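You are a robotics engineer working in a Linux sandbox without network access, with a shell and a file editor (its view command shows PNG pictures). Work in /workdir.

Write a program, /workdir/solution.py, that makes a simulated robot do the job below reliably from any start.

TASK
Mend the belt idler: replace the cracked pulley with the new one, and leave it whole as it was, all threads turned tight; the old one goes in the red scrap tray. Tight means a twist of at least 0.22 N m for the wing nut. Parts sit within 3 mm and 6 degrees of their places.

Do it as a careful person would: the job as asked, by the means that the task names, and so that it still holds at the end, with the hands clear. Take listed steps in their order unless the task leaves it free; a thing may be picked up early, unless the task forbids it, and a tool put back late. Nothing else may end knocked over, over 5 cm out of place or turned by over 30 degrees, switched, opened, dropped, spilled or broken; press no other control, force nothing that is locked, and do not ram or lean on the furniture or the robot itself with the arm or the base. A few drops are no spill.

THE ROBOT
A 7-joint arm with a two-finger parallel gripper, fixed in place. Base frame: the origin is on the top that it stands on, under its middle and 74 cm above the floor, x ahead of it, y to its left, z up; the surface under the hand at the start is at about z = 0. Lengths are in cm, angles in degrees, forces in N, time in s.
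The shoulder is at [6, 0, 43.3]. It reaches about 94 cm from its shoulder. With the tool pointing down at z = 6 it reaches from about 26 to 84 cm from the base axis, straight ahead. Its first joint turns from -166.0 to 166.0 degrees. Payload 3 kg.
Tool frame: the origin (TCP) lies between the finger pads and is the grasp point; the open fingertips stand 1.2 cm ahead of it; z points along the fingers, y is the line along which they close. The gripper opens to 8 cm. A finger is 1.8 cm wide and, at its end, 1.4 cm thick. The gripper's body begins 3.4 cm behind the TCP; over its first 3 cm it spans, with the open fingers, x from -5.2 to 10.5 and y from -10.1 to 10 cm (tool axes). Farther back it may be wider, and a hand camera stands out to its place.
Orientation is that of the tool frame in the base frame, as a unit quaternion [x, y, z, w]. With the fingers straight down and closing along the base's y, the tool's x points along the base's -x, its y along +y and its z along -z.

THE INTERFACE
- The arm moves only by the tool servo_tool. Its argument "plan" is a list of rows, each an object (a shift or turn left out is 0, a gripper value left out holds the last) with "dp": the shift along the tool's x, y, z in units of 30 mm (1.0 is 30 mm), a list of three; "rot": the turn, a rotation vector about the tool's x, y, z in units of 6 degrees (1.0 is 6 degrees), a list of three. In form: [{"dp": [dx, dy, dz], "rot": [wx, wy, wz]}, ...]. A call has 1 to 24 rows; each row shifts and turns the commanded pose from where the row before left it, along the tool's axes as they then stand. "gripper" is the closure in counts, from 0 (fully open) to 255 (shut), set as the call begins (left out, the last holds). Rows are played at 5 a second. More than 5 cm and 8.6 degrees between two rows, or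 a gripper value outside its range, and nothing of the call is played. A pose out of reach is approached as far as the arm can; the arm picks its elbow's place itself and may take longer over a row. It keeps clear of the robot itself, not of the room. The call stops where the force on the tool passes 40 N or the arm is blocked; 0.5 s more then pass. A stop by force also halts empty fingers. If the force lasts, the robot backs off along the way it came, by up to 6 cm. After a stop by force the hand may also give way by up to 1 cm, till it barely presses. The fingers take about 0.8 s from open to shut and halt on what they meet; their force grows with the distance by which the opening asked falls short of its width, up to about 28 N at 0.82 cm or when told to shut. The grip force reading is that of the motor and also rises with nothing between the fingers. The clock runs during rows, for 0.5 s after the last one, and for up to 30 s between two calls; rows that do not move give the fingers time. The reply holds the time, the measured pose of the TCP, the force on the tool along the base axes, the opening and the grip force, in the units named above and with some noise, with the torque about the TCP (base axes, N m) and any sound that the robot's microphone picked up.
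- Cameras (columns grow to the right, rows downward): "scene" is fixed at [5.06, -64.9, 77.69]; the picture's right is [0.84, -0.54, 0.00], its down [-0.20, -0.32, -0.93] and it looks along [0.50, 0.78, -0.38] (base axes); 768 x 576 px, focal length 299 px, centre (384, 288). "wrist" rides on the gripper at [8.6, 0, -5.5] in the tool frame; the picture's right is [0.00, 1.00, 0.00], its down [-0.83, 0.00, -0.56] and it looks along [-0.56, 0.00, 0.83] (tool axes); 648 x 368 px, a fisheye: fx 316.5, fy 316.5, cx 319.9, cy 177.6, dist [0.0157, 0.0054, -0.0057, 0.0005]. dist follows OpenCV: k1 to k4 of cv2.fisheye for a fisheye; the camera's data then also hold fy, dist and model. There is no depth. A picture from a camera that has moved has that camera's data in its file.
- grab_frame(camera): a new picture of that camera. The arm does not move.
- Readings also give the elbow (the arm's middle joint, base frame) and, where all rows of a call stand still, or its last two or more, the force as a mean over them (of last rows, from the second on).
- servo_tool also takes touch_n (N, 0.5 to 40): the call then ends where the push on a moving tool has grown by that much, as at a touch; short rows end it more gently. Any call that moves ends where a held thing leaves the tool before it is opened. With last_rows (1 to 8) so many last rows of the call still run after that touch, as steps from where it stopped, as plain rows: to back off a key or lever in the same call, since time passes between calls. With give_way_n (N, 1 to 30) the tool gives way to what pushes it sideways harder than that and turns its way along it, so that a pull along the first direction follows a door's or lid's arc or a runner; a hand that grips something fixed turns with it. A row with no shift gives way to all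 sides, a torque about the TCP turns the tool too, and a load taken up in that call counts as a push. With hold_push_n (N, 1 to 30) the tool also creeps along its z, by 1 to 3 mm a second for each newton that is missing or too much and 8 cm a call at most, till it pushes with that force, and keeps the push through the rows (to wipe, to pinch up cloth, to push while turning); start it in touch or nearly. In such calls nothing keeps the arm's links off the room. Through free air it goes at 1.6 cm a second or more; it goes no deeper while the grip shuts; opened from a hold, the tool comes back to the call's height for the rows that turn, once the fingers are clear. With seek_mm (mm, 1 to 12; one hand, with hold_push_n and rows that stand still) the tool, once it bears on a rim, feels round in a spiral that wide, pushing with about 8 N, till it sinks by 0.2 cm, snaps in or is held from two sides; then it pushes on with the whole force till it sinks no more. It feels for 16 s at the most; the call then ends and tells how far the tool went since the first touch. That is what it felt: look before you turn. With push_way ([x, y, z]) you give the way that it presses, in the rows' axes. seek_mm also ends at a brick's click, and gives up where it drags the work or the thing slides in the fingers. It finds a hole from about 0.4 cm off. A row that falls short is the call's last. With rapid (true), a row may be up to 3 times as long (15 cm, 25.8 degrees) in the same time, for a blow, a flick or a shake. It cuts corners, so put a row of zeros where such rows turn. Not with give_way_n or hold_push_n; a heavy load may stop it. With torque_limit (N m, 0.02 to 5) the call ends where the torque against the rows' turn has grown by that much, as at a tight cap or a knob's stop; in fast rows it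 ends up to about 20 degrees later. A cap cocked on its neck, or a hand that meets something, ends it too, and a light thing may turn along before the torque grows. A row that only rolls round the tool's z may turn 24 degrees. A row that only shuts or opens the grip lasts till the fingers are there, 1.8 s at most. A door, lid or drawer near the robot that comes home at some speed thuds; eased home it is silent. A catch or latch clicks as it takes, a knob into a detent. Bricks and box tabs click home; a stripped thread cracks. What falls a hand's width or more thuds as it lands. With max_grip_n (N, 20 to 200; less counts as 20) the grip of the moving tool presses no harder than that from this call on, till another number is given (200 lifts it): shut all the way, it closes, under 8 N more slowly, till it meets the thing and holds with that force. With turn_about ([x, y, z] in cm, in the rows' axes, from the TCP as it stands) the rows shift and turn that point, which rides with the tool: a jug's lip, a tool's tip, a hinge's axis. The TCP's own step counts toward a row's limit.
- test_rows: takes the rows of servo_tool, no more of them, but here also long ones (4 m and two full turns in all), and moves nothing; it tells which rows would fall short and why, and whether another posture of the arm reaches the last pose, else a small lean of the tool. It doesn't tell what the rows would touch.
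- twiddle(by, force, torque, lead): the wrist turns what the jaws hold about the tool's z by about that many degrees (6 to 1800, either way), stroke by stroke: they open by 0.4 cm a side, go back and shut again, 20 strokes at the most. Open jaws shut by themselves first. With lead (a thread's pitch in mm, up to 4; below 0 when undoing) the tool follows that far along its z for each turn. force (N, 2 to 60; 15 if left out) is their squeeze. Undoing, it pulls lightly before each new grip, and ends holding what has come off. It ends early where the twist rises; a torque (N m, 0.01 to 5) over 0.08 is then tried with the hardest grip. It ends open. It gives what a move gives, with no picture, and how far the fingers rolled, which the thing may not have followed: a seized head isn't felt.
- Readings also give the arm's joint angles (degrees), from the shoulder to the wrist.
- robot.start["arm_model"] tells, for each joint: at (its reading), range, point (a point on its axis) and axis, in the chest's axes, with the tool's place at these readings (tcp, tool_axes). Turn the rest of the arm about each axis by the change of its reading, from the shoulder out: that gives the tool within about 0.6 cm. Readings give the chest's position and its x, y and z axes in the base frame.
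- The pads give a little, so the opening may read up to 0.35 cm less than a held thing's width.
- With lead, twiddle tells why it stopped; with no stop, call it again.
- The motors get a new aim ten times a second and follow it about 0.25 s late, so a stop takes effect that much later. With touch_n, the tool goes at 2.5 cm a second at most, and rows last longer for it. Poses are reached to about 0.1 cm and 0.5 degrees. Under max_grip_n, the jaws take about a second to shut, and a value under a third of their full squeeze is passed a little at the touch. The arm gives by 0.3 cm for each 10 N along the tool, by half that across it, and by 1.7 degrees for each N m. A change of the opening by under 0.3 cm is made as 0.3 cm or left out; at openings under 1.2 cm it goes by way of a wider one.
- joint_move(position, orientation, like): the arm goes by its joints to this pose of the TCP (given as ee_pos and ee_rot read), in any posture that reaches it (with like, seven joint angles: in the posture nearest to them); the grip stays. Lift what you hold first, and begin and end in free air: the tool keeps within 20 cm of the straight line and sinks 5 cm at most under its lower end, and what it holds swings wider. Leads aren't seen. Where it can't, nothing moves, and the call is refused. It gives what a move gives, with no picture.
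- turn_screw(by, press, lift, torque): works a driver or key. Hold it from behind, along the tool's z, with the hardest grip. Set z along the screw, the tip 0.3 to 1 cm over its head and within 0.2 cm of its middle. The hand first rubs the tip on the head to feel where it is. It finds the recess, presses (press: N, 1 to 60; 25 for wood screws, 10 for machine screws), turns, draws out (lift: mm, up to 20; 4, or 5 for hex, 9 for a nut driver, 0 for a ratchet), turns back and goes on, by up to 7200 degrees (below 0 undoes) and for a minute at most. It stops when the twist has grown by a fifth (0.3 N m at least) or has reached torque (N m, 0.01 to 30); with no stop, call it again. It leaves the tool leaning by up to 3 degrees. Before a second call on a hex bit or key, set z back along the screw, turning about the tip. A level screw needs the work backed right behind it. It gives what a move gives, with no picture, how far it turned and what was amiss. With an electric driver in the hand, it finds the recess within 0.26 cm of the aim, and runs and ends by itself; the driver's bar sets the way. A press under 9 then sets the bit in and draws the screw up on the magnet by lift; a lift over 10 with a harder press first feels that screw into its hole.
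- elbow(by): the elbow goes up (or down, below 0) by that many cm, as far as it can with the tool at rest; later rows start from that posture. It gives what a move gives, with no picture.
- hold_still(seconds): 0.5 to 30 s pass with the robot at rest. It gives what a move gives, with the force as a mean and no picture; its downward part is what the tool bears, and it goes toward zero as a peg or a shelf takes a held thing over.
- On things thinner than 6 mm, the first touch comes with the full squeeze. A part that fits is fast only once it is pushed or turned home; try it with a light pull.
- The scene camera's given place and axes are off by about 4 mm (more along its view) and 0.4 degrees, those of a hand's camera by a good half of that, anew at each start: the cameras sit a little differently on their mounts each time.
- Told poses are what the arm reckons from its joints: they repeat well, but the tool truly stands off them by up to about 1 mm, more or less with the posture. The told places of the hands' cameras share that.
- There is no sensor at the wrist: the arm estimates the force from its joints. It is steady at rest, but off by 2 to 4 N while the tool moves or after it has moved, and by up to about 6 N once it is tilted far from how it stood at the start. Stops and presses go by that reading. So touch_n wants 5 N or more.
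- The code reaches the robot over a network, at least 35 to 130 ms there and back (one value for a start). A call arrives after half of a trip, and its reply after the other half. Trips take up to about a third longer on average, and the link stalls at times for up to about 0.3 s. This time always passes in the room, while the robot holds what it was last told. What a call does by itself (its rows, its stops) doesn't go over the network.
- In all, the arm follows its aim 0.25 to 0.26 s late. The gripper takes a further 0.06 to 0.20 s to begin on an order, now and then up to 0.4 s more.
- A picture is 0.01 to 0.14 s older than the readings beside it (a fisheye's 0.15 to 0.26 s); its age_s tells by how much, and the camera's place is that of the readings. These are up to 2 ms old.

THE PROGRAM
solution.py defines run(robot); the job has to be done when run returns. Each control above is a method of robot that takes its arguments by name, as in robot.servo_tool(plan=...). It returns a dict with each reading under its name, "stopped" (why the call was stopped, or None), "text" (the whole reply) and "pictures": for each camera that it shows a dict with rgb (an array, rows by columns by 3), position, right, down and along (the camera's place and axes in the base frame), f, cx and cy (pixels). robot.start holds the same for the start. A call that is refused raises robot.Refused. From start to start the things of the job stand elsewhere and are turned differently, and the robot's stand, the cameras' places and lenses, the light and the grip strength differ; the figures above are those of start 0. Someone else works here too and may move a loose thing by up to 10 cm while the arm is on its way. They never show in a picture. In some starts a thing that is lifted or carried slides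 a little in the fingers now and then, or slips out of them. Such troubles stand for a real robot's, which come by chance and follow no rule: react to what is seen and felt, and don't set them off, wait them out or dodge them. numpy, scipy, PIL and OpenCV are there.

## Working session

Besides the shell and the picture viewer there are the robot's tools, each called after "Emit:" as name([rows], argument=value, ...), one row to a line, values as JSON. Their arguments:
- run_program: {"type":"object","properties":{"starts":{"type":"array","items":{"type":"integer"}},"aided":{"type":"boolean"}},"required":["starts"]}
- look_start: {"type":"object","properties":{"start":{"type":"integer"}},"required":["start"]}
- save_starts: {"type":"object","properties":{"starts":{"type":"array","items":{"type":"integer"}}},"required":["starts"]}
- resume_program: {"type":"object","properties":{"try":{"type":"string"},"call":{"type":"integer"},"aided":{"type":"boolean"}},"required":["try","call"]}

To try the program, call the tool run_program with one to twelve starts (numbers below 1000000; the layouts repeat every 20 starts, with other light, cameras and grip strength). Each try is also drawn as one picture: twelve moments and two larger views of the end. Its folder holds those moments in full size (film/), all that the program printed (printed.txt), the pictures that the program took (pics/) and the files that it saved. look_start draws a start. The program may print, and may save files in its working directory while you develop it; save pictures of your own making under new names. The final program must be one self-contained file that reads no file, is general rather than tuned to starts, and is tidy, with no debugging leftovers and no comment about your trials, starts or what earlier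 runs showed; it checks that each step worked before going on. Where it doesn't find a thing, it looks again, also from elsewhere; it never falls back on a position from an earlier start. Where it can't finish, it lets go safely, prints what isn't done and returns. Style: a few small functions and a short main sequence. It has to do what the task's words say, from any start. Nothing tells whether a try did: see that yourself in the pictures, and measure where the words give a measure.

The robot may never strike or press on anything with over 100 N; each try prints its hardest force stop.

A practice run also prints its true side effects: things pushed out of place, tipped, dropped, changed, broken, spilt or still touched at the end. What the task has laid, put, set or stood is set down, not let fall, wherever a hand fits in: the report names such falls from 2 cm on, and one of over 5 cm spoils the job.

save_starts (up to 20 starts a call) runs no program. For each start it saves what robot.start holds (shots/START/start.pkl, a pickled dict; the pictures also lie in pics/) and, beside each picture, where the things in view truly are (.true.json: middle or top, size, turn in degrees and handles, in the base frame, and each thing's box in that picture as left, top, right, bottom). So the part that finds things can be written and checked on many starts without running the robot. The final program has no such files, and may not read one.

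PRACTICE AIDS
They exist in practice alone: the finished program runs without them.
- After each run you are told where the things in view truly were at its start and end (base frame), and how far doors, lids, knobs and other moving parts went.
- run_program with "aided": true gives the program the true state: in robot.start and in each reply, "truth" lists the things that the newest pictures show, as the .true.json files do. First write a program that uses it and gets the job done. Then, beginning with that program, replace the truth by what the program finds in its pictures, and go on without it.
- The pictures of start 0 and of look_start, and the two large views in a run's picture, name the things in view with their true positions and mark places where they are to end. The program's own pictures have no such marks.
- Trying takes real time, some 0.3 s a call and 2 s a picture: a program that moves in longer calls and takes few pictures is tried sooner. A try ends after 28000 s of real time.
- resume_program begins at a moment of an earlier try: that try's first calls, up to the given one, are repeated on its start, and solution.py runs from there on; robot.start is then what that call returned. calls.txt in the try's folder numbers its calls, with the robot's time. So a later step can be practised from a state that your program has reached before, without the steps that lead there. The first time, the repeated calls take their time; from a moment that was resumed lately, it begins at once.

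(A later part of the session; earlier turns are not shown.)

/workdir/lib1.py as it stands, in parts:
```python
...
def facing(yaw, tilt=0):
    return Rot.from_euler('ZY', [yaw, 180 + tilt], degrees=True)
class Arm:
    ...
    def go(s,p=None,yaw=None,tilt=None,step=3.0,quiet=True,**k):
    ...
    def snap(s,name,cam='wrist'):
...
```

View /workdir/pics/a.png

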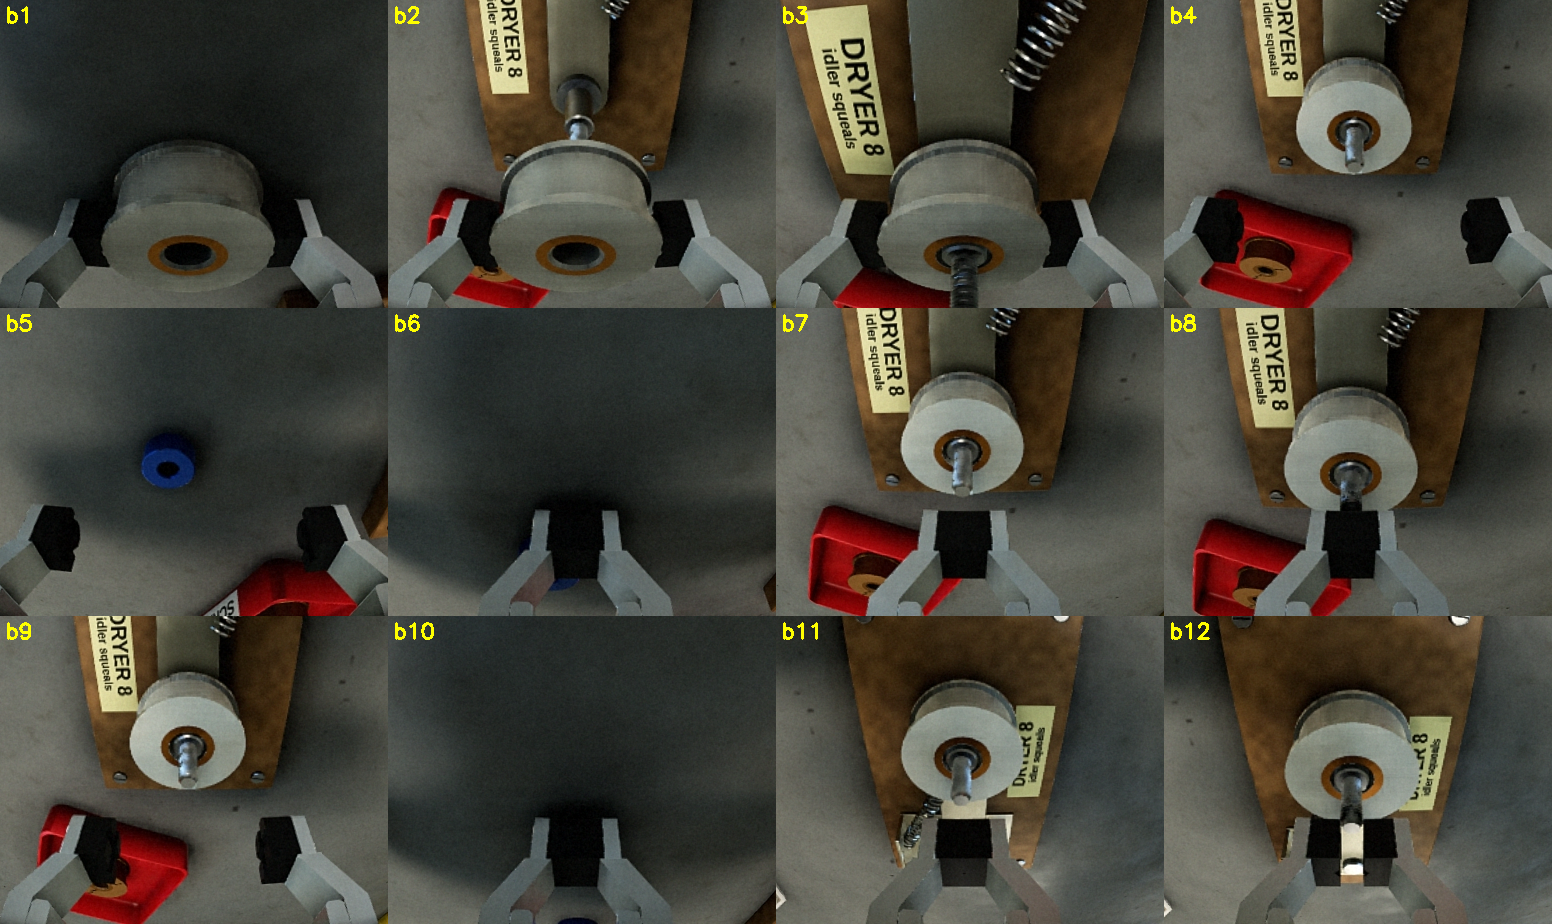

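```bash
cd /workdir; ls runs/007_start0/film runs/007_start0/pics | head -60 | tr '\n' ' '; python3 -c "
import pickle
for n in ['b0','b5']: print(pickle.load(open('runs/007_start0/'+n+'.pkl','rb'))['truth'])"
```

```text
runs/007_start0/film: 00_244s.png 01_257s.png 02_272s.png 03_272s.png 04_287s.png 05_303s.png 06_322s.png 07_340s.png 08_360s.png 09_360s.png 10_379s.png 11_381s.png  runs/007_start0/pics: 118_wrist.json 118_wrist.png 122_wrist.json 122_wrist.png 125_wrist.json 125_wrist.png 134_wrist.json 134_wrist.png 137_wrist.json 137_wrist.png 140_wrist.json 140_wrist.png 144_wrist.json 144_wrist.png 147_wrist.json 147_wrist.png 152_wrist.json 152_wrist.png 156_wrist.json 156_wrist.png 165_wrist.json 165_wrist.png 168_wrist.json 168_wrist.png 174_wrist.json 174_wrist.png []
[]
```

View /workdir/runs/007_start0/film.png

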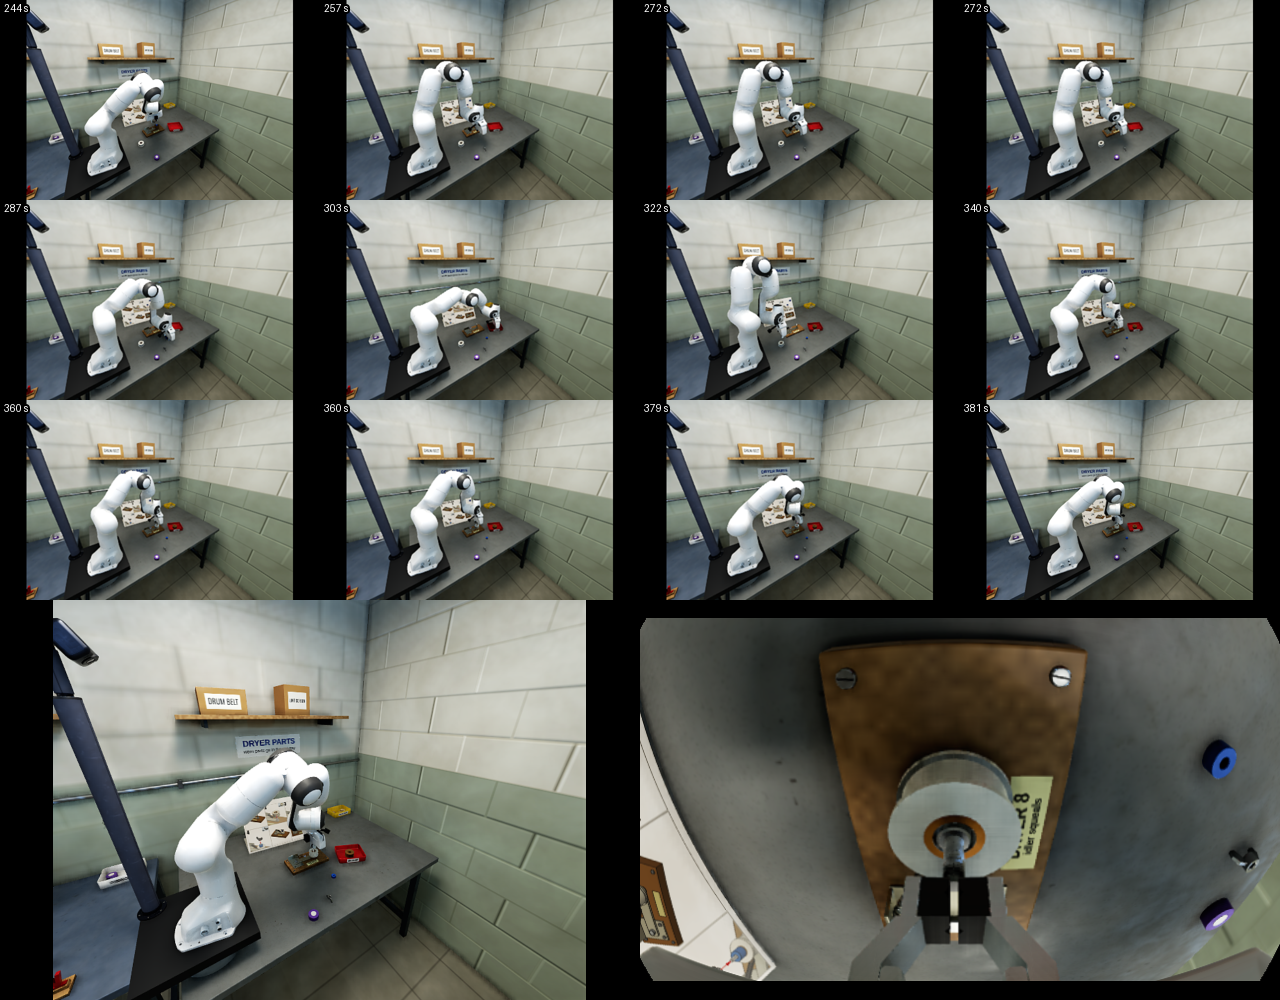

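```bash
cd /workdir; cat lib1.py > solution.py; cat >> solution.py <<'E'
def az(p): return np.degrees(np.arctan2(p[1],p[0]-6))
def over(a,xy,h,yaw,tilt=24):
    p=np.array([xy[0],xy[1],h])-facing(yaw,tilt).apply([8.6,0,-5.5])
    r=a.go(p,yaw,tilt,step=4)
    if np.linalg.norm(a.p-p)>.5: print('SHORT',p,a.p,r['text'].split('\n')[-1])
def run(robot):
    a=Arm(robot); T={t['name']:t for t in robot.start['truth']}
    S=np.array(T['wing nut']['centre'][:2]+[0]); N=np.array(T['new pulley']['centre'][:2]+[0])
    a.go([*a.p[:2],42]); A=az(a.p)
    over(a,[6+47*np.cos(np.radians(A)),47*np.sin(np.radians(A))],55,A); a.snap('A')
    A=az(S)
    over(a,S,52,A); a.snap('B')
    over(a,S,52,A+90); a.snap('C')
    a.go(S+[0,0,17],A+90,0); a.snap('n0')
    y=T['wing nut']['yaw']+90
    y=A-70+(y-A+70)%180
    a.go(S+[0,0,13],A+130); a.snap('n1')
    a.go(S+[0,0,13],A+40); a.snap('n2')
    a.go(S+[0,0,13],A-50); a.snap('n3')
    a.go(S+[0,0,13],y); a.go(S+[0,0,8.9],y); a.snap('n4')
    a.go(S+[0,0,15],y)
    if np.linalg.norm(N-S)>12 and np.linalg.norm(N-S-[10.1,13.7,0])>1:
        a.go(N+[0,0,15],az(N)+90,quiet=False); print(a.last['joint angles'],a.last['elbow']); a.snap('p0')
        a.go(N+[0,0,7],az(N)+90,quiet=False); print(a.last['joint angles'],a.last['elbow']); a.snap('p1')
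        a.go(N+[0,0,15],az(N),quiet=False); print(a.last['joint angles'],a.last['elbow']); a.snap('p2')
E
```

```text
(no output)
```

Emit:
run_program(starts=[0,1,2,3,4,5,7,8,9,10], aided=true)

```text
start 0: the program ran to its end; ended at 35 s after 25 calls; force stops 0; side effects: none; picture: runs/008_start0/film.png
truly, at the start (base frame, cm): new pulley middle [32.0, 9.5, 1.3], turned -173.0 degrees; spacer collar middle [56.5, 21.0, 6.6], turned 0.0 degrees; wing nut middle [56.5, 21.0, 8.4], turned 0.0 degrees; cracked pulley middle [56.5, 21.0, 4.7], turned 0.0 degrees; red scrap tray top [76.4, 12.1, 0.4], turned -24.0 degrees; leaflet middle [48.1, 53.8, 13.3], turned -5.0 degrees; scrap tray middle [76.4, 12.1, 1.8], turned -24.0 degrees
truly, at the end (base frame, cm): new pulley middle [32.0, 9.5, 1.3], turned -173.0 degrees; spacer collar middle [56.5, 21.0, 6.6], turned 0.0 degrees; wing nut middle [56.5, 21.0, 8.4], turned 0.0 degrees; cracked pulley middle [56.5, 21.0, 4.7], turned 0.0 degrees; red scrap tray top [76.4, 12.1, 0.4], turned -24.0 degrees; ribbon reel middle [37.0, -11.0, 0.9], turned -9.0 degrees
   truth A [('new pulle', [32.0, 9.5, 1.3], -173.0, 0), ('spacer co', [56.5, 21.0, 6.6], 0.0, 0), ('wing nut', [56.5, 21.0, 8.4], 0.0, 0)]
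   truth B [('new pulle', [32.0, 9.5, 1.3], -173.0, 0), ('spacer co', [56.5, 21.0, 6.6], 0.0, 0), ('wing nut', [56.5, 21.0, 8.4], 0.0, 0)]
   truth C [('new pulle', [32.0, 9.5, 1.3], -173.0, 0), ('spacer co', [56.5, 21.0, 6.6], 0.0, 0), ('wing nut', [56.5, 21.0, 8.4], 0.0, 0)]
   truth n0 [('new pulle', [32.0, 9.5, 1.3], -173.0, 0), ('spacer co', [56.5, 21.0, 6.6], 0.0, 0), ('wing nut', [56.5, 21.0, 8.4], 0.0, 0)]
   truth n1 [('new pulle', [32.0, 9.5, 1.3], -173.0, 0), ('spacer co', [56.5, 21.0, 6.6], 0.0, 0), ('wing nut', [56.5, 21.0, 8.4], 0.0, 0)]
   truth n2 [('new pulle', [32.0, 9.5, 1.3], -173.0, 0), ('spacer co', [56.5, 21.0, 6.6], 0.0, 0), ('wing nut', [56.5, 21.0, 8.4], 0.0, 0)]
   truth n3 [('new pulle', [32.0, 9.5, 1.3], -173.0, 0), ('spacer co', [56.5, 21.0, 6.6], 0.0, 0), ('wing nut', [56.5, 21.0, 8.4], 0.0, 0)]
   truth n4 [('new pulle', [32.0, 9.5, 1.3], -173.0, 0), ('spacer co', [56.5, 21.0, 6.6], 0.0, 0), ('wing nut', [56.5, 21.0, 8.4], 0.0, 0)]
>> servo_tool {'plan': 9}
   time_s: 29.6 | ee_pos: [32.03, 9.46, 14.94] | contact_force: [0.9, 0.4, 0.5] | torque: [0.19, 0.23, -0.06] | opening: 7.99 | grasp_force: 0.2 yaw 110.2
[110.8, 25.1, -67.1, 166.9, 82.9, 23.0, -146.9] [7.3, 17.89, 70.59]
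   truth p0 [('new pulle', [32.0, 9.5, 1.3], -173.0, 0), ('spacer co', [56.5, 21.0, 6.6], 0.0, 0), ('wing nut', [56.5, 21.0, 8.4], 0.0, 0)]
>> servo_tool {'plan': 3}
   time_s: 31.1 | ee_pos: [32.03, 9.52, 6.99] | contact_force: [-0.2, -1.7, 1.6] | torque: [0.19, 0.14, -0.01] | opening: 7.99 | grasp_force: 0.1 yaw 110.2
[94.0, 44.6, -45.6, 157.0, 109.1, 32.5, -164.4] [9.99, 26.71, 61.68]
   truth p1 [('new pulle', [32.0, 9.5, 1.3], -173.0, 0), ('wing nut', [56.5, 21.0, 8.4], 0.0, 0)]
>> servo_tool {'plan': 13}
   time_s: 34.4 | ee_pos: [32.04, 9.58, 15.01] | contact_force: [-1.1, -1.4, 0.2] | torque: [0.36, -0.04, -0.18] | opening: 7.99 | grasp_force: 0.1 yaw 19.9
[102.6, 17.8, -60.9, 167.6, 77.5, 15.8, -54.1] [10.08, 14.71, 72.21]
   truth p2 [('new pulle', [32.0, 9.5, 1.3], -173.0, 0), ('spacer co', [56.5, 21.0, 6.6], 0.0, 0), ('wing nut', [56.5, 21.0, 8.4], 0.0, 0)]

start 1: the program ran to its end; ended at 33 s after 25 calls; force stops 0; side effects: none; picture: runs/008_start1/film.png
truly, at the start (base frame, cm): new pulley middle [6.2, 35.8, 1.3], turned -36.0 degrees; spacer collar middle [21.6, 51.3, 6.6], turned 45.0 degrees; wing nut middle [21.6, 51.3, 8.4], turned 45.0 degrees; cracked pulley middle [21.6, 51.3, 4.7], turned 45.0 degrees; red scrap tray top [43.2, 56.2, 0.4], turned 85.0 degrees; scrap tray middle [43.2, 56.2, 1.8], turned 85.0 degrees; leaflet middle [1.8, 69.8, 13.3], turned 54.0 degrees
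truly, at the end (base frame, cm): new pulley middle [6.2, 35.8, 1.3], turned -36.0 degrees; wing nut middle [21.6, 51.3, 8.4], turned 45.0 degrees; cracked pulley middle [21.6, 51.3, 4.7], turned 45.0 degrees; red scrap tray top [43.2, 56.2, 0.4], turned 85.0 degrees; leaflet middle [1.8, 69.8, 13.3], turned 54.0 degrees; ribbon reel middle [30.4, 14.8, 0.9], turned 36.0 degrees; scrap tray middle [43.2, 56.2, 1.8], turned 85.0 degrees
   truth A [('new pulle', [6.2, 35.8, 1.3], -36.0, 0), ('spacer co', [21.6, 51.3, 6.6], 45.0, 0), ('wing nut', [21.6, 51.3, 8.4], 45.0, 0)]
   truth B [('new pulle', [6.2, 35.8, 1.3], -36.0, 0), ('spacer co', [21.6, 51.3, 6.6], 45.0, 0), ('wing nut', [21.6, 51.3, 8.4], 45.0, 0)]
   truth C [('new pulle', [6.2, 35.8, 1.3], -36.0, 0), ('spacer co', [21.6, 51.3, 6.6], 45.0, 0), ('wing nut', [21.6, 51.3, 8.4], 45.0, 0)]
   truth n0 [('new pulle', [6.2, 35.8, 1.3], -36.0, 0), ('spacer co', [21.6, 51.3, 6.6], 45.0, 0), ('wing nut', [21.6, 51.3, 8.4], 45.0, 0)]
   truth n1 [('new pulle', [6.2, 35.8, 1.3], -36.0, 0), ('spacer co', [21.6, 51.3, 6.6], 45.0, 0), ('wing nut', [21.6, 51.3, 8.4], 45.0, 0)]
   truth n2 [('new pulle', [6.2, 35.8, 1.3], -36.0, 0), ('spacer co', [21.6, 51.3, 6.6], 45.0, 0), ('wing nut', [21.6, 51.3, 8.4], 45.0, 0)]
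   truth n3 [('new pulle', [6.2, 35.8, 1.3], -36.0, 0), ('spacer co', [21.6, 51.3, 6.6], 45.0, 0), ('wing nut', [21.6, 51.3, 8.4], 45.0, 0)]
   truth n4 [('new pulle', [6.2, 35.8, 1.3], -36.0, 0), ('spacer co', [21.6, 51.3, 6.6], 45.0, 0), ('wing nut', [21.6, 51.3, 8.4], 45.0, 0)]
>> servo_tool {'plan': 8}
   time_s: 28.3 | ee_pos: [6.21, 35.75, 15.01] | contact_force: [-1.8, -1.9, 2.7] | torque: [0.18, -0.03, 0.07] | opening: 8.0 | grasp_force: 0.0 yaw 179.7
[70.5, 11.5, 13.7, 161.4, -22.2, 7.7, -73.7] [8.88, 14.0, 72.7]
   truth p0 [('new pulle', [6.2, 35.8, 1.3], -36.0, 0), ('spacer co', [21.6, 51.3, 6.6], 45.0, 0), ('wing nut', [21.6, 51.3, 8.4], 45.0, 0)]
>> servo_tool {'plan': 3}
   time_s: 29.7 | ee_pos: [6.22, 35.85, 7.01] | contact_force: [-1.5, -0.4, 1.8] | torque: [0.16, -0.18, 0.2] | opening: 8.0 | grasp_force: 0.1 yaw 179.5
[87.4, 29.8, -3.8, 155.1, -26.1, -5.2, -69.5] [7.61, 22.8, 66.59]
   truth p1 [('new pulle', [6.2, 35.8, 1.3], -36.0, 0), ('wing nut', [21.6, 51.3, 8.4], 45.0, 0)]
>> servo_tool {'plan': 12}
   time_s: 32.8 | ee_pos: [6.2, 35.84, 15.01] | contact_force: [-0.1, -0.3, 1.4] | torque: [0.14, 0.15, 0.03] | opening: 8.0 | grasp_force: 0.2 yaw 89.8
[98.5, 10.9, -6.4, 161.8, 9.1, 7.5, -6.6] [4.81, 13.99, 72.8]
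   truth p2 [('new pulle', [6.2, 35.8, 1.3], -36.0, 0), ('wing nut', [21.6, 51.3, 8.4], 45.0, 0)]

start 2: the program ran to its end; ended at 32 s after 25 calls; force stops 0; side effects: none; picture: runs/008_start2/film.png
truly, at the start (base frame, cm): new pulley middle [27.3, -14.5, 1.3], turned 133.0 degrees; spacer collar middle [51.3, -14.5, 6.6], turned -45.0 degrees; wing nut middle [51.3, -14.5, 8.4], turned -45.0 degrees; cracked pulley middle [51.3, -14.5, 4.7], turned -45.0 degrees; red scrap tray top [71.8, -38.4, 0.4], turned -29.0 degrees; leaflet middle [71.8, 10.7, 13.3], turned -42.0 degrees
truly, at the end (base frame, cm): new pulley middle [27.3, -14.5, 1.3], turned 133.0 degrees; spacer collar middle [51.3, -14.5, 6.6], turned -45.0 degrees; wing nut middle [51.3, -14.5, 8.4], turned -45.0 degrees; cracked pulley middle [51.3, -14.5, 4.7], turned -45.0 degrees; red scrap tray top [71.8, -38.4, 0.4], turned -29.0 degrees; ribbon reel middle [14.9, -23.3, 0.9], turned -54.0 degrees
   truth A [('new pulle', [27.3, -14.5, 1.3], 133.0, 0), ('spacer co', [51.3, -14.5, 6.6], -45.0, 0), ('wing nut', [51.3, -14.5, 8.4], -45.0, 0)]
   truth B [('new pulle', [27.3, -14.5, 1.3], 133.0, 0), ('spacer co', [51.3, -14.5, 6.6], -45.0, 0), ('wing nut', [51.3, -14.5, 8.4], -45.0, 0)]
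   truth C [('new pulle', [27.3, -14.5, 1.3], 133.0, 0), ('spacer co', [51.3, -14.5, 6.6], -45.0, 0), ('wing nut', [51.3, -14.5, 8.4], -45.0, 0)]
   truth n0 [('new pulle', [27.3, -14.5, 1.3], 133.0, 0), ('spacer co', [51.3, -14.5, 6.6], -45.0, 0), ('wing nut', [51.3, -14.5, 8.4], -45.0, 0)]
   truth n1 [('new pulle', [27.3, -14.5, 1.3], 133.0, 0), ('spacer co', [51.3, -14.5, 6.6], -45.0, 0), ('wing nut', [51.3, -14.5, 8.4], -45.0, 0)]
   truth n2 [('new pulle', [27.3, -14.5, 1.3], 133.0, 0), ('spacer co', [51.3, -14.5, 6.6], -45.0, 0), ('wing nut', [51.3, -14.5, 8.4], -45.0, 0)]
   truth n3 [('new pulle', [27.3, -14.5, 1.3], 133.0, 0), ('spacer co', [51.3, -14.5, 6.6], -45.0, 0), ('wing nut', [51.3, -14.5, 8.4], -45.0, 0)]
   truth n4 [('new pulle', [27.3, -14.5, 1.3], 133.0, 0), ('spacer co', [51.3, -14.5, 6.6], -45.0, 0), ('wing nut', [51.3, -14.5, 8.4], -45.0, 0)]
>> servo_tool {'plan': 8}
   time_s: 27.4 | ee_pos: [27.33, -14.61, 15.2] | contact_force: [0.9, -0.2, 0.5] | torque: [0.06, 0.11, -0.2] | opening: 8.0 | grasp_force: 0.1 yaw 55.7
[3.8, 4.9, -21.8, 174.2, 55.4, 2.6, -129.0] [16.5, -2.4, 74.1]
   truth p0 [('new pulle', [27.3, -14.5, 1.3], 133.0, 0), ('spacer co', [51.3, -14.5, 6.6], -45.0, 0), ('wing nut', [51.3, -14.5, 8.4], -45.0, 0)]
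>> servo_tool {'plan': 3}
   time_s: 28.9 | ee_pos: [27.33, -14.58, 6.86] | contact_force: [0.1, -0.6, 1.0] | torque: [0.26, 0.02, -0.08] | opening: 8.0 | grasp_force: 0.0 yaw 55.9
[0.5, 31.3, -14.8, 154.0, 120.1, 8.7, -188.6] [29.31, -1.89, 66.1]
   truth p1 [('new pulle', [27.3, -14.5, 1.3], 133.0, 0), ('spacer co', [51.3, -14.5, 6.6], -45.0, 0), ('wing nut', [51.3, -14.5, 8.4], -45.0, 0)]
>> servo_tool {'plan': 13}
   time_s: 32.2 | ee_pos: [27.29, -14.41, 15.13] | contact_force: [-0.4, 0.3, -0.2] | torque: [-0.02, -0.15, 0.0] | opening: 8.0 | grasp_force: 0.1 yaw -34.3
[-63.0, 19.1, 41.8, 154.9, 129.7, -16.6, -119.4] [18.18, -11.91, 71.21]
   truth p2 [('new pulle', [27.3, -14.5, 1.3], 133.0, 0), ('spacer co', [51.3, -14.5, 6.6], -45.0, 0), ('wing nut', [51.3, -14.5, 8.4], -45.0, 0)]

start 3: the program ran to its end; ended at 32 s after 25 calls; force stops 0; side effects: none; picture: runs/008_start3/film.png
truly, at the start (base frame, cm): new pulley middle [15.5, 29.0, 1.3], turned 85.0 degrees; spacer collar middle [21.6, 51.3, 6.6], turned 45.0 degrees; wing nut middle [21.6, 51.3, 8.4], turned 45.0 degrees; cracked pulley middle [21.6, 51.3, 4.7], turned 45.0 degrees; red scrap tray top [45.4, 58.0, 0.4], turned 68.0 degrees; ribbon reel middle [30.4, 14.8, 0.9], turned 36.0 degrees; scrap tray middle [45.4, 58.0, 1.8], turned 68.0 degrees
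truly, at the end (base frame, cm): new pulley middle [15.5, 29.0, 1.3], turned 85.0 degrees; spacer collar middle [21.6, 51.3, 6.6], turned 45.0 degrees; wing nut middle [21.6, 51.3, 8.4], turned 45.0 degrees; cracked pulley middle [21.6, 51.3, 4.7], turned 45.0 degrees; red scrap tray top [45.4, 58.0, 0.4], turned 68.0 degrees; ribbon reel middle [30.4, 14.8, 0.9], turned 36.0 degrees; scrap tray middle [45.4, 58.0, 1.8], turned 68.0 degrees; leaflet middle [-4.1, 69.6, 13.3], turned 30.0 degrees
   truth A [('new pulle', [15.5, 29.0, 1.3], 85.0, 0), ('spacer co', [21.6, 51.3, 6.6], 45.0, 0), ('wing nut', [21.6, 51.3, 8.4], 45.0, 0)]
   truth B [('new pulle', [15.5, 29.0, 1.3], 85.0, 0), ('spacer co', [21.6, 51.3, 6.6], 45.0, 0), ('wing nut', [21.6, 51.3, 8.4], 45.0, 0)]
   truth C [('new pulle', [15.5, 29.0, 1.3], 85.0, 0), ('spacer co', [21.6, 51.3, 6.6], 45.0, 0), ('wing nut', [21.6, 51.3, 8.4], 45.0, 0)]
   truth n0 [('new pulle', [15.5, 29.0, 1.3], 85.0, 0), ('spacer co', [21.6, 51.3, 6.6], 45.0, 0), ('wing nut', [21.6, 51.3, 8.4], 45.0, 0)]
   truth n1 [('new pulle', [15.5, 29.0, 1.3], 85.0, 0), ('spacer co', [21.6, 51.3, 6.6], 45.0, 0), ('wing nut', [21.6, 51.3, 8.4], 45.0, 0)]
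   truth n2 [('new pulle', [15.5, 29.0, 1.3], 85.0, 0), ('spacer co', [21.6, 51.3, 6.6], 45.0, 0), ('wing nut', [21.6, 51.3, 8.4], 45.0, 0)]
   truth n3 [('new pulle', [15.5, 29.0, 1.3], 85.0, 0), ('spacer co', [21.6, 51.3, 6.6], 45.0, 0), ('wing nut', [21.6, 51.3, 8.4], 45.0, 0)]
   truth n4 [('new pulle', [15.5, 29.0, 1.3], 85.0, 0), ('spacer co', [21.6, 51.3, 6.6], 45.0, 0), ('wing nut', [21.6, 51.3, 8.4], 45.0, 0)]
>> servo_tool {'plan': 8}
   time_s: 27.8 | ee_pos: [15.59, 28.96, 15.0] | contact_force: [0.4, 0.9, 0.9] | torque: [-0.12, 0.09, 0.08] | opening: 8.01 | grasp_force: 0.1 yaw 162.3
[46.1, 7.9, 16.0, 169.4, -32.6, 3.4, -67.8] [12.81, 10.3, 73.5]
   truth p0 [('new pulle', [15.5, 29.0, 1.3], 85.0, 0), ('spacer co', [21.6, 51.3, 6.6], 45.0, 0), ('wing nut', [21.6, 51.3, 8.4], 45.0, 0)]
>> servo_tool {'plan': 3}
   time_s: 29.1 | ee_pos: [15.61, 28.95, 7.06] | contact_force: [0.6, 0.1, -0.3] | torque: [-0.08, 0.02, 0.02] | opening: 8.01 | grasp_force: 0.1 yaw 161.6
[83.2, 31.1, -20.8, 160.3, -47.7, -13.9, -49.6] [11.62, 22.41, 66.41]
   truth p1 [('new pulle', [15.5, 29.0, 1.3], 85.0, 0), ('spacer co', [21.6, 51.3, 6.6], 45.0, 0), ('wing nut', [21.6, 51.3, 8.4], 45.0, 0)]
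>> servo_tool {'plan': 12}
   time_s: 32.1 | ee_pos: [15.49, 28.94, 14.99] | contact_force: [-0.1, 0.8, -2.3] | torque: [-0.11, -0.04, 0.08] | opening: 8.01 | grasp_force: 0.0 yaw 71.8
[65.5, 6.7, 3.6, 170.9, -9.1, 2.3, 6.4] [10.5, 11.01, 73.69]
   truth p2 [('new pulle', [15.5, 29.0, 1.3], 85.0, 0), ('spacer co', [21.6, 51.3, 6.6], 45.0, 0), ('wing nut', [21.6, 51.3, 8.4], 45.0, 0)]

start 4: the program ran to its end; ended at 24 s after 19 calls; force stops 0; side effects: none; picture: runs/008_start4/film.png
truly, at the start (base frame, cm): new pulley middle [46.3, 16.3, 1.3], turned -78.0 degrees; spacer collar middle [51.5, 26.0, 6.6], turned 0.0 degrees; wing nut middle [51.5, 26.0, 8.4], turned 0.0 degrees; cracked pulley middle [51.5, 26.0, 4.7], turned 0.0 degrees; red scrap tray top [81.6, 21.5, 0.4], turned 11.0 degrees; ribbon reel middle [32.0, -6.0, 0.9], turned -9.0 degrees
truly, at the end (base frame, cm): new pulley middle [46.3, 16.3, 1.3], turned -78.0 degrees; spacer collar middle [51.5, 26.0, 6.6], turned 0.0 degrees; wing nut middle [51.5, 26.0, 8.4], turned 0.0 degrees; cracked pulley middle [51.5, 26.0, 4.7], turned 0.0 degrees; red scrap tray top [81.6, 21.5, 0.4], turned 11.0 degrees; leaflet middle [43.0, 46.4, 13.3], turned 19.0 degrees; scrap tray middle [81.6, 21.5, 1.8], turned 11.0 degrees; ribbon reel middle [32.0, -6.0, 0.9], turned -9.0 degrees
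   truth A [('new pulle', [46.3, 16.3, 1.3], -78.0, 0), ('spacer co', [51.5, 26.0, 6.6], 0.0, 0), ('wing nut', [51.5, 26.0, 8.4], 0.0, 0)]
   truth B [('new pulle', [46.3, 16.3, 1.3], -78.0, 0), ('spacer co', [51.5, 26.0, 6.6], 0.0, 0), ('wing nut', [51.5, 26.0, 8.4], 0.0, 0)]
   truth C [('new pulle', [46.3, 16.3, 1.3], -78.0, 0), ('spacer co', [51.5, 26.0, 6.6], 0.0, 0), ('wing nut', [51.5, 26.0, 8.4], 0.0, 0)]
   truth n0 [('new pulle', [46.3, 16.3, 1.3], -78.0, 0), ('spacer co', [51.5, 26.0, 6.6], 0.0, 0), ('wing nut', [51.5, 26.0, 8.4], 0.0, 0)]
   truth n1 [('new pulle', [46.3, 16.3, 1.3], -78.0, 0), ('spacer co', [51.5, 26.0, 6.6], 0.0, 0), ('wing nut', [51.5, 26.0, 8.4], 0.0, 0)]
   truth n2 [('new pulle', [46.3, 16.3, 1.3], -78.0, 0), ('spacer co', [51.5, 26.0, 6.6], 0.0, 0), ('wing nut', [51.5, 26.0, 8.4], 0.0, 0)]
   truth n3 [('new pulle', [46.3, 16.3, 1.3], -78.0, 0), ('spacer co', [51.5, 26.0, 6.6], 0.0, 0), ('wing nut', [51.5, 26.0, 8.4], 0.0, 0)]
   truth n4 [('new pulle', [46.3, 16.3, 1.3], -78.0, 0), ('spacer co', [51.5, 26.0, 6.6], 0.0, 0), ('wing nut', [51.5, 26.0, 8.4], 0.0, 0)]

start 5: the program ran to its end; ended at 26 s after 19 calls; force stops 0; side effects: none; picture: runs/008_start5/film.png
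truly, at the start (base frame, cm): new pulley middle [61.6, 34.7, 1.3], turned 173.0 degrees; spacer collar middle [51.5, 21.0, 6.6], turned 0.0 degrees; wing nut middle [51.5, 21.0, 8.4], turned 0.0 degrees; cracked pulley middle [51.5, 21.0, 4.7], turned 0.0 degrees; red scrap tray top [77.4, 35.0, 0.4], turned 7.0 degrees; ribbon reel middle [32.0, -11.0, 0.9], turned -9.0 degrees
truly, at the end (base frame, cm): new pulley middle [61.6, 34.7, 1.3], turned 173.0 degrees; spacer collar middle [51.5, 21.0, 6.6], turned 0.0 degrees; wing nut middle [51.5, 21.0, 8.4], turned 0.0 degrees; cracked pulley middle [51.5, 21.0, 4.7], turned 0.0 degrees; red scrap tray top [77.4, 35.0, 0.4], turned 7.0 degrees; scrap tray middle [77.4, 35.0, 1.8], turned 7.0 degrees; leaflet middle [57.7, 57.4, 13.3], turned -2.0 degrees
   truth A [('new pulle', [61.6, 34.7, 1.3], 173.0, 0), ('spacer co', [51.5, 21.0, 6.6], 0.0, 0), ('wing nut', [51.5, 21.0, 8.4], 0.0, 0)]
   truth B [('new pulle', [61.6, 34.7, 1.3], 173.0, 0), ('spacer co', [51.5, 21.0, 6.6], 0.0, 0), ('wing nut', [51.5, 21.0, 8.4], 0.0, 0)]
   truth C [('new pulle', [61.6, 34.7, 1.3], 173.0, 0), ('spacer co', [51.5, 21.0, 6.6], 0.0, 0), ('wing nut', [51.5, 21.0, 8.4], 0.0, 0)]
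   truth n0 [('new pulle', [61.6, 34.7, 1.3], 173.0, 0), ('spacer co', [51.5, 21.0, 6.6], 0.0, 0), ('wing nut', [51.5, 21.0, 8.4], 0.0, 0)]
   truth n1 [('new pulle', [61.6, 34.7, 1.3], 173.0, 0), ('spacer co', [51.5, 21.0, 6.6], 0.0, 0), ('wing nut', [51.5, 21.0, 8.4], 0.0, 0)]
   truth n2 [('new pulle', [61.6, 34.7, 1.3], 173.0, 0), ('spacer co', [51.5, 21.0, 6.6], 0.0, 0), ('wing nut', [51.5, 21.0, 8.4], 0.0, 0)]
   truth n3 [('new pulle', [61.6, 34.7, 1.3], 173.0, 0), ('spacer co', [51.5, 21.0, 6.6], 0.0, 0), ('wing nut', [51.5, 21.0, 8.4], 0.0, 0)]
   truth n4 [('new pulle', [61.6, 34.7, 1.3], 173.0, 0), ('spacer co', [51.5, 21.0, 6.6], 0.0, 0), ('wing nut', [51.5, 21.0, 8.4], 0.0, 0)]

start 7: the program ran to its end; ended at 30 s after 25 calls; force stops 0; side effects: none; picture: runs/008_start7/film.png
truly, at the start (base frame, cm): new pulley middle [62.0, 29.3, 1.3], turned -2.0 degrees; spacer collar middle [49.1, 12.4, 6.6], turned -135.0 degrees; wing nut middle [49.1, 12.4, 8.4], turned -135.0 degrees; cracked pulley middle [49.1, 12.4, 4.7], turned -135.0 degrees; red scrap tray top [40.4, -3.9, 0.4], turned -141.0 degrees; scrap tray middle [40.4, -3.9, 1.8], turned -141.0 degrees
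truly, at the end (base frame, cm): new pulley middle [62.0, 29.3, 1.3], turned -2.0 degrees; spacer collar middle [49.1, 12.4, 6.6], turned -135.0 degrees; wing nut middle [49.1, 12.4, 8.4], turned -135.0 degrees; cracked pulley middle [49.1, 12.4, 4.7], turned -135.0 degrees; red scrap tray top [40.4, -3.9, 0.4], turned -141.0 degrees; ribbon reel middle [40.3, 48.8, 0.9], turned -144.0 degrees; scrap tray middle [40.4, -3.9, 1.8], turned -141.0 degrees
   truth A [('new pulle', [62.0, 29.3, 1.3], -2.0, 0), ('spacer co', [49.1, 12.4, 6.6], -135.0, 0), ('wing nut', [49.1, 12.4, 8.4], -135.0, 0)]
   truth B [('new pulle', [62.0, 29.3, 1.3], -2.0, 0), ('spacer co', [49.1, 12.4, 6.6], -135.0, 0), ('wing nut', [49.1, 12.4, 8.4], -135.0, 0)]
   truth C [('new pulle', [62.0, 29.3, 1.3], -2.0, 0), ('spacer co', [49.1, 12.4, 6.6], -135.0, 0), ('wing nut', [49.1, 12.4, 8.4], -135.0, 0)]
   truth n0 [('new pulle', [62.0, 29.3, 1.3], -2.0, 0), ('spacer co', [49.1, 12.4, 6.6], -135.0, 0), ('wing nut', [49.1, 12.4, 8.4], -135.0, 0)]
   truth n1 [('new pulle', [62.0, 29.3, 1.3], -2.0, 0), ('spacer co', [49.1, 12.4, 6.6], -135.0, 0), ('wing nut', [49.1, 12.4, 8.4], -135.0, 0)]
   truth n2 [('new pulle', [62.0, 29.3, 1.3], -2.0, 0), ('spacer co', [49.1, 12.4, 6.6], -135.0, 0), ('wing nut', [49.1, 12.4, 8.4], -135.0, 0)]
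   truth n3 [('new pulle', [62.0, 29.3, 1.3], -2.0, 0), ('spacer co', [49.1, 12.4, 6.6], -135.0, 0), ('wing nut', [49.1, 12.4, 8.4], -135.0, 0)]
   truth n4 [('new pulle', [62.0, 29.3, 1.3], -2.0, 0), ('spacer co', [49.1, 12.4, 6.6], -135.0, 0), ('wing nut', [49.1, 12.4, 8.4], -135.0, 0)]
>> servo_tool {'plan': 22}
   time_s: 25.6 | ee_pos: [62.04, 29.39, 15.0] | contact_force: [-1.1, -0.5, 0.9] | torque: [-0.03, -0.27, 0.07] | opening: 7.99 | grasp_force: 0.1 yaw 118.2
[26.2, 38.5, 1.5, 107.4, -2.1, 34.1, -88.9] [29.39, 11.7, 62.9]
   truth p0 [('new pulle', [62.0, 29.3, 1.3], -2.0, 0), ('spacer co', [49.1, 12.4, 6.6], -135.0, 0), ('wing nut', [49.1, 12.4, 8.4], -135.0, 0)]
>> servo_tool {'plan': 3}
   time_s: 26.8 | ee_pos: [62.08, 29.3, 7.03] | contact_force: [1.8, -1.8, 3.9] | torque: [0.13, 0.06, 0.07] | opening: 7.99 | grasp_force: 0.1 yaw 117.3
[26.0, 49.0, 1.6, 103.2, -2.9, 28.0, -87.8] [32.2, 13.0, 57.8]
   truth p1 [('new pulle', [62.0, 29.3, 1.3], -2.0, 0), ('spacer co', [49.1, 12.4, 6.6], -135.0, 0), ('wing nut', [49.1, 12.4, 8.4], -135.0, 0)]
>> servo_tool {'plan': 12}
   time_s: 29.8 | ee_pos: [61.93, 29.18, 14.96] | contact_force: [0.0, -1.8, 0.5] | torque: [0.16, 0.12, -0.08] | opening: 7.99 | grasp_force: 0.1 yaw 27.3
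[44.6, 40.1, -17.4, 107.4, 19.9, 35.3, -12.6] [26.51, 16.69, 62.4]
   truth p2 [('new pulle', [62.0, 29.3, 1.3], -2.0, 0), ('spacer co', [49.1, 12.4, 6.6], -135.0, 0), ('wing nut', [49.1, 12.4, 8.4], -135.0, 0)]

start 8: the program ran to its end; ended at 32 s after 25 calls; force stops 0; side effects: none; picture: runs/008_start8/film.png
truly, at the start (base frame, cm): new pulley middle [27.6, 29.3, 1.3], turned 176.0 degrees; spacer collar middle [56.5, 26.0, 6.6], turned 0.0 degrees; wing nut middle [56.5, 26.0, 8.4], turned 0.0 degrees; cracked pulley middle [56.5, 26.0, 4.7], turned 0.0 degrees; red scrap tray top [74.0, 20.8, 0.4], turned -8.0 degrees; leaflet middle [61.4, 58.2, 13.3], turned -17.0 degrees; scrap tray middle [74.0, 20.8, 1.8], turned -8.0 degrees
truly, at the end (base frame, cm): new pulley middle [27.6, 29.3, 1.3], turned 176.0 degrees; spacer collar middle [56.5, 26.0, 6.6], turned 0.0 degrees; wing nut middle [56.5, 26.0, 8.4], turned 0.0 degrees; cracked pulley middle [56.5, 26.0, 4.7], turned 0.0 degrees; red scrap tray top [74.0, 20.8, 0.4], turned -8.0 degrees; leaflet middle [61.4, 58.2, 13.3], turned -17.0 degrees
   truth A [('new pulle', [27.6, 29.3, 1.3], 176.0, 0), ('spacer co', [56.5, 26.0, 6.6], 0.0, 0), ('wing nut', [56.5, 26.0, 8.4], 0.0, 0)]
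   truth B [('new pulle', [27.6, 29.3, 1.3], 176.0, 0), ('spacer co', [56.5, 26.0, 6.6], 0.0, 0), ('wing nut', [56.5, 26.0, 8.4], 0.0, 0)]
   truth C [('new pulle', [27.6, 29.3, 1.3], 176.0, 0), ('spacer co', [56.5, 26.0, 6.6], 0.0, 0), ('wing nut', [56.5, 26.0, 8.4], 0.0, 0)]
   truth n0 [('new pulle', [27.6, 29.3, 1.3], 176.0, 0), ('spacer co', [56.5, 26.0, 6.6], 0.0, 0), ('wing nut', [56.5, 26.0, 8.4], 0.0, 0)]
   truth n1 [('new pulle', [27.6, 29.3, 1.3], 176.0, 0), ('spacer co', [56.5, 26.0, 6.6], 0.0, 0), ('wing nut', [56.5, 26.0, 8.4], 0.0, 0)]
   truth n2 [('new pulle', [27.6, 29.3, 1.3], 176.0, 0), ('spacer co', [56.5, 26.0, 6.6], 0.0, 0), ('wing nut', [56.5, 26.0, 8.4], 0.0, 0)]
   truth n3 [('new pulle', [27.6, 29.3, 1.3], 176.0, 0), ('spacer co', [56.5, 26.0, 6.6], 0.0, 0), ('wing nut', [56.5, 26.0, 8.4], 0.0, 0)]
   truth n4 [('new pulle', [27.6, 29.3, 1.3], 176.0, 0), ('spacer co', [56.5, 26.0, 6.6], 0.0, 0), ('wing nut', [56.5, 26.0, 8.4], 0.0, 0)]
>> servo_tool {'plan': 10}
   time_s: 27.9 | ee_pos: [27.62, 29.39, 15.05] | contact_force: [0.3, 1.7, 0.6] | torque: [-0.1, 0.09, -0.23] | opening: 7.99 | grasp_force: 0.0 yaw 143.5
[39.8, 11.7, 10.0, 160.3, -16.3, 8.7, -77.7] [16.11, 10.29, 72.59]
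   truth p0 [('new pulle', [27.6, 29.3, 1.3], 176.0, 0), ('spacer co', [56.5, 26.0, 6.6], 0.0, 0), ('wing nut', [56.5, 26.0, 8.4], 0.0, 0)]
>> servo_tool {'plan': 3}
   time_s: 29.2 | ee_pos: [27.62, 29.37, 6.92] | contact_force: [-0.2, -0.2, 2.2] | torque: [-0.18, -0.04, -0.19] | opening: 7.99 | grasp_force: 0.1 yaw 143.4
[51.9, 30.1, -3.5, 154.4, -23.2, -4.8, -71.4] [20.61, 17.79, 66.5]
   truth p1 [('new pulle', [27.6, 29.3, 1.3], 176.0, 0), ('spacer co', [56.5, 26.0, 6.6], 0.0, 0), ('wing nut', [56.5, 26.0, 8.4], 0.0, 0)]
>> servo_tool {'plan': 12}
   time_s: 32.4 | ee_pos: [27.52, 29.22, 14.97] | contact_force: [-0.4, 1.2, -1.4] | torque: [-0.22, 0.14, -0.51] | opening: 7.99 | grasp_force: 0.1 yaw 53.7
[63.4, 11.5, -6.9, 161.2, 11.3, 7.2, -8.4] [13.31, 12.29, 72.59]
   truth p2 [('new pulle', [27.6, 29.3, 1.3], 176.0, 0), ('spacer co', [56.5, 26.0, 6.6], 0.0, 0), ('wing nut', [56.5, 26.0, 8.4], 0.0, 0)]

start 9: the program ran to its end; ended at 35 s after 25 calls; force stops 0; side effects: none; picture: runs/008_start9/film.png
truly, at the start (base frame, cm): new pulley middle [51.2, 62.1, 1.3], turned -63.0 degrees; spacer collar middle [27.9, 33.6, 6.6], turned -135.0 degrees; wing nut middle [27.9, 33.6, 8.4], turned -135.0 degrees; cracked pulley middle [27.9, 33.6, 4.7], turned -135.0 degrees; red scrap tray top [7.0, 27.9, 0.4], turned -109.0 degrees; scrap tray middle [7.0, 27.9, 1.8], turned -109.0 degrees; ribbon reel middle [19.1, 70.0, 0.9], turned -144.0 degrees
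truly, at the end (base frame, cm): new pulley middle [51.2, 62.1, 1.3], turned -63.0 degrees; spacer collar middle [27.9, 33.6, 6.6], turned -135.0 degrees; wing nut middle [27.9, 33.6, 8.4], turned -135.0 degrees; cracked pulley middle [27.9, 33.6, 4.7], turned -135.0 degrees; ribbon reel middle [19.1, 70.0, 0.9], turned -144.0 degrees
   truth A [('new pulle', [51.2, 62.1, 1.3], -63.0, 0), ('spacer co', [27.9, 33.6, 6.6], -135.0, 0), ('wing nut', [27.9, 33.6, 8.4], -135.0, 0)]
   truth B [('new pulle', [51.2, 62.1, 1.3], -63.0, 0), ('spacer co', [27.9, 33.6, 6.6], -135.0, 0), ('wing nut', [27.9, 33.6, 8.4], -135.0, 0)]
   truth C [('new pulle', [51.2, 62.1, 1.3], -63.0, 0), ('spacer co', [27.9, 33.6, 6.6], -135.0, 0), ('wing nut', [27.9, 33.6, 8.4], -135.0, 0)]
   truth n0 [('new pulle', [51.2, 62.1, 1.3], -63.0, 0), ('spacer co', [27.9, 33.6, 6.6], -135.0, 0), ('wing nut', [27.9, 33.6, 8.4], -135.0, 0)]
   truth n1 [('new pulle', [51.2, 62.1, 1.3], -63.0, 0), ('spacer co', [27.9, 33.6, 6.6], -135.0, 0), ('wing nut', [27.9, 33.6, 8.4], -135.0, 0)]
   truth n2 [('new pulle', [51.2, 62.1, 1.3], -63.0, 0), ('spacer co', [27.9, 33.6, 6.6], -135.0, 0), ('wing nut', [27.9, 33.6, 8.4], -135.0, 0)]
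   truth n3 [('new pulle', [51.2, 62.1, 1.3], -63.0, 0), ('spacer co', [27.9, 33.6, 6.6], -135.0, 0), ('wing nut', [27.9, 33.6, 8.4], -135.0, 0)]
   truth n4 [('new pulle', [51.2, 62.1, 1.3], -63.0, 0), ('spacer co', [27.9, 33.6, 6.6], -135.0, 0), ('wing nut', [27.9, 33.6, 8.4], -135.0, 0)]
>> servo_tool {'plan': 13}
   time_s: 30.0 | ee_pos: [51.38, 61.95, 15.09] | contact_force: [-0.9, -0.3, 1.0] | torque: [0.16, -0.05, -0.03] | opening: 7.99 | grasp_force: 0.0 yaw 143.5
[62.0, 62.9, -13.3, 62.3, 14.1, 56.4, -95.6] [22.59, 27.21, 50.5]
   truth p0 [('new pulle', [51.2, 62.1, 1.3], -63.0, 0), ('spacer co', [27.9, 33.6, 6.6], -135.0, 0), ('wing nut', [27.9, 33.6, 8.4], -135.0, 0)]
>> servo_tool {'plan': 3}
   time_s: 31.2 | ee_pos: [51.26, 62.19, 7.02] | contact_force: [-0.4, 1.1, -0.3] | torque: [-0.1, 0.11, -0.1] | opening: 7.99 | grasp_force: 0.0 yaw 144.0
[60.3, 73.7, -11.2, 54.5, 13.4, 52.8, -95.1] [23.5, 27.52, 44.39]
   truth p1 [('new pulle', [51.2, 62.1, 1.3], -63.0, 0), ('spacer co', [27.9, 33.6, 6.6], -135.0, 0), ('wing nut', [27.9, 33.6, 8.4], -135.0, 0)]
>> servo_tool {'plan': 13}
   time_s: 34.5 | ee_pos: [51.08, 61.97, 14.89] | contact_force: [-1.1, 0.6, -0.9] | torque: [0.03, 0.0, 0.04] | opening: 7.99 | grasp_force: 0.1 yaw 53.7
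[70.4, 65.5, -27.1, 62.5, 29.3, 58.2, -11.8] [20.19, 28.71, 49.7]
   truth p2 [('new pulle', [51.2, 62.1, 1.3], -63.0, 0), ('spacer co', [27.9, 33.6, 6.6], -135.0, 0), ('wing nut', [27.9, 33.6, 8.4], -135.0, 0)]

start 10: the program ran to its end; ended at 32 s after 25 calls; force stops 0; side effects: none; picture: runs/008_start10/film.png
truly, at the start (base frame, cm): new pulley middle [27.1, 19.7, 1.3], turned 153.0 degrees; spacer collar middle [51.5, 21.0, 6.6], turned 0.0 degrees; wing nut middle [51.5, 21.0, 8.4], turned 0.0 degrees; cracked pulley middle [51.5, 21.0, 4.7], turned 0.0 degrees; red scrap tray top [80.9, 20.0, 0.4], turned -19.0 degrees; ribbon reel middle [32.0, -11.0, 0.9], turned -9.0 degrees
truly, at the end (base frame, cm): new pulley middle [27.1, 19.7, 1.3], turned 153.0 degrees; spacer collar middle [51.5, 21.0, 6.6], turned 0.0 degrees; wing nut middle [51.5, 21.0, 8.4], turned 0.0 degrees; cracked pulley middle [51.5, 21.0, 4.7], turned 0.0 degrees; red scrap tray top [80.9, 20.0, 0.4], turned -19.0 degrees; ribbon reel middle [32.0, -11.0, 0.9], turned -9.0 degrees; leaflet middle [54.7, 47.4, 13.3], turned 4.0 degrees
   truth A [('new pulle', [27.1, 19.7, 1.3], 153.0, 0), ('spacer co', [51.5, 21.0, 6.6], 0.0, 0), ('wing nut', [51.5, 21.0, 8.4], 0.0, 0)]
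   truth B [('new pulle', [27.1, 19.7, 1.3], 153.0, 0), ('spacer co', [51.5, 21.0, 6.6], 0.0, 0), ('wing nut', [51.5, 21.0, 8.4], 0.0, 0)]
   truth C [('new pulle', [27.1, 19.7, 1.3], 153.0, 0), ('spacer co', [51.5, 21.0, 6.6], 0.0, 0), ('wing nut', [51.5, 21.0, 8.4], 0.0, 0)]
   truth n0 [('new pulle', [27.1, 19.7, 1.3], 153.0, 0), ('spacer co', [51.5, 21.0, 6.6], 0.0, 0), ('wing nut', [51.5, 21.0, 8.4], 0.0, 0)]
   truth n1 [('new pulle', [27.1, 19.7, 1.3], 153.0, 0), ('spacer co', [51.5, 21.0, 6.6], 0.0, 0), ('wing nut', [51.5, 21.0, 8.4], 0.0, 0)]
   truth n2 [('new pulle', [27.1, 19.7, 1.3], 153.0, 0), ('spacer co', [51.5, 21.0, 6.6], 0.0, 0), ('wing nut', [51.5, 21.0, 8.4], 0.0, 0)]
   truth n3 [('new pulle', [27.1, 19.7, 1.3], 153.0, 0), ('spacer co', [51.5, 21.0, 6.6], 0.0, 0), ('wing nut', [51.5, 21.0, 8.4], 0.0, 0)]
   truth n4 [('new pulle', [27.1, 19.7, 1.3], 153.0, 0), ('spacer co', [51.5, 21.0, 6.6], 0.0, 0), ('wing nut', [51.5, 21.0, 8.4], 0.0, 0)]
>> servo_tool {'plan': 9}
   time_s: 27.6 | ee_pos: [27.1, 19.72, 15.0] | contact_force: [1.3, 0.1, 0.1] | torque: [0.05, 0.07, -0.01] | opening: 8.0 | grasp_force: 0.0 yaw 133.0
[26.1, 6.2, 7.8, 172.2, -31.2, 1.7, -68.0] [15.9, 6.09, 73.79]
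   truth p0 [('new pulle', [27.1, 19.7, 1.3], 153.0, 0), ('spacer co', [51.5, 21.0, 6.6], 0.0, 0), ('wing nut', [51.5, 21.0, 8.4], 0.0, 0)]
>> servo_tool {'plan': 3}
   time_s: 28.9 | ee_pos: [27.1, 19.68, 6.94] | contact_force: [-0.6, -1.8, 0.0] | torque: [0.19, -0.04, 0.02] | opening: 8.0 | grasp_force: 0.1 yaw 133.1
[56.6, 31.6, -21.4, 163.8, -39.8, -17.4, -56.5] [21.19, 17.6, 66.19]
   truth p1 [('new pulle', [27.1, 19.7, 1.3], 153.0, 0), ('spacer co', [51.5, 21.0, 6.6], 0.0, 0), ('wing nut', [51.5, 21.0, 8.4], 0.0, 0)]
>> servo_tool {'plan': 13}
   time_s: 32.2 | ee_pos: [27.11, 19.66, 15.06] | contact_force: [0.1, -0.8, 0.1] | torque: [-0.06, -0.06, 0.01] | opening: 8.0 | grasp_force: 0.1 yaw 42.5
[38.8, 5.3, 2.7, 173.6, -4.4, 1.2, 3.3] [14.4, 7.3, 73.99]
   truth p2 [('new pulle', [27.1, 19.7, 1.3], 153.0, 0), ('spacer co', [51.5, 21.0, 6.6], 0.0, 0), ('wing nut', [51.5, 21.0, 8.4], 0.0, 0)]
```

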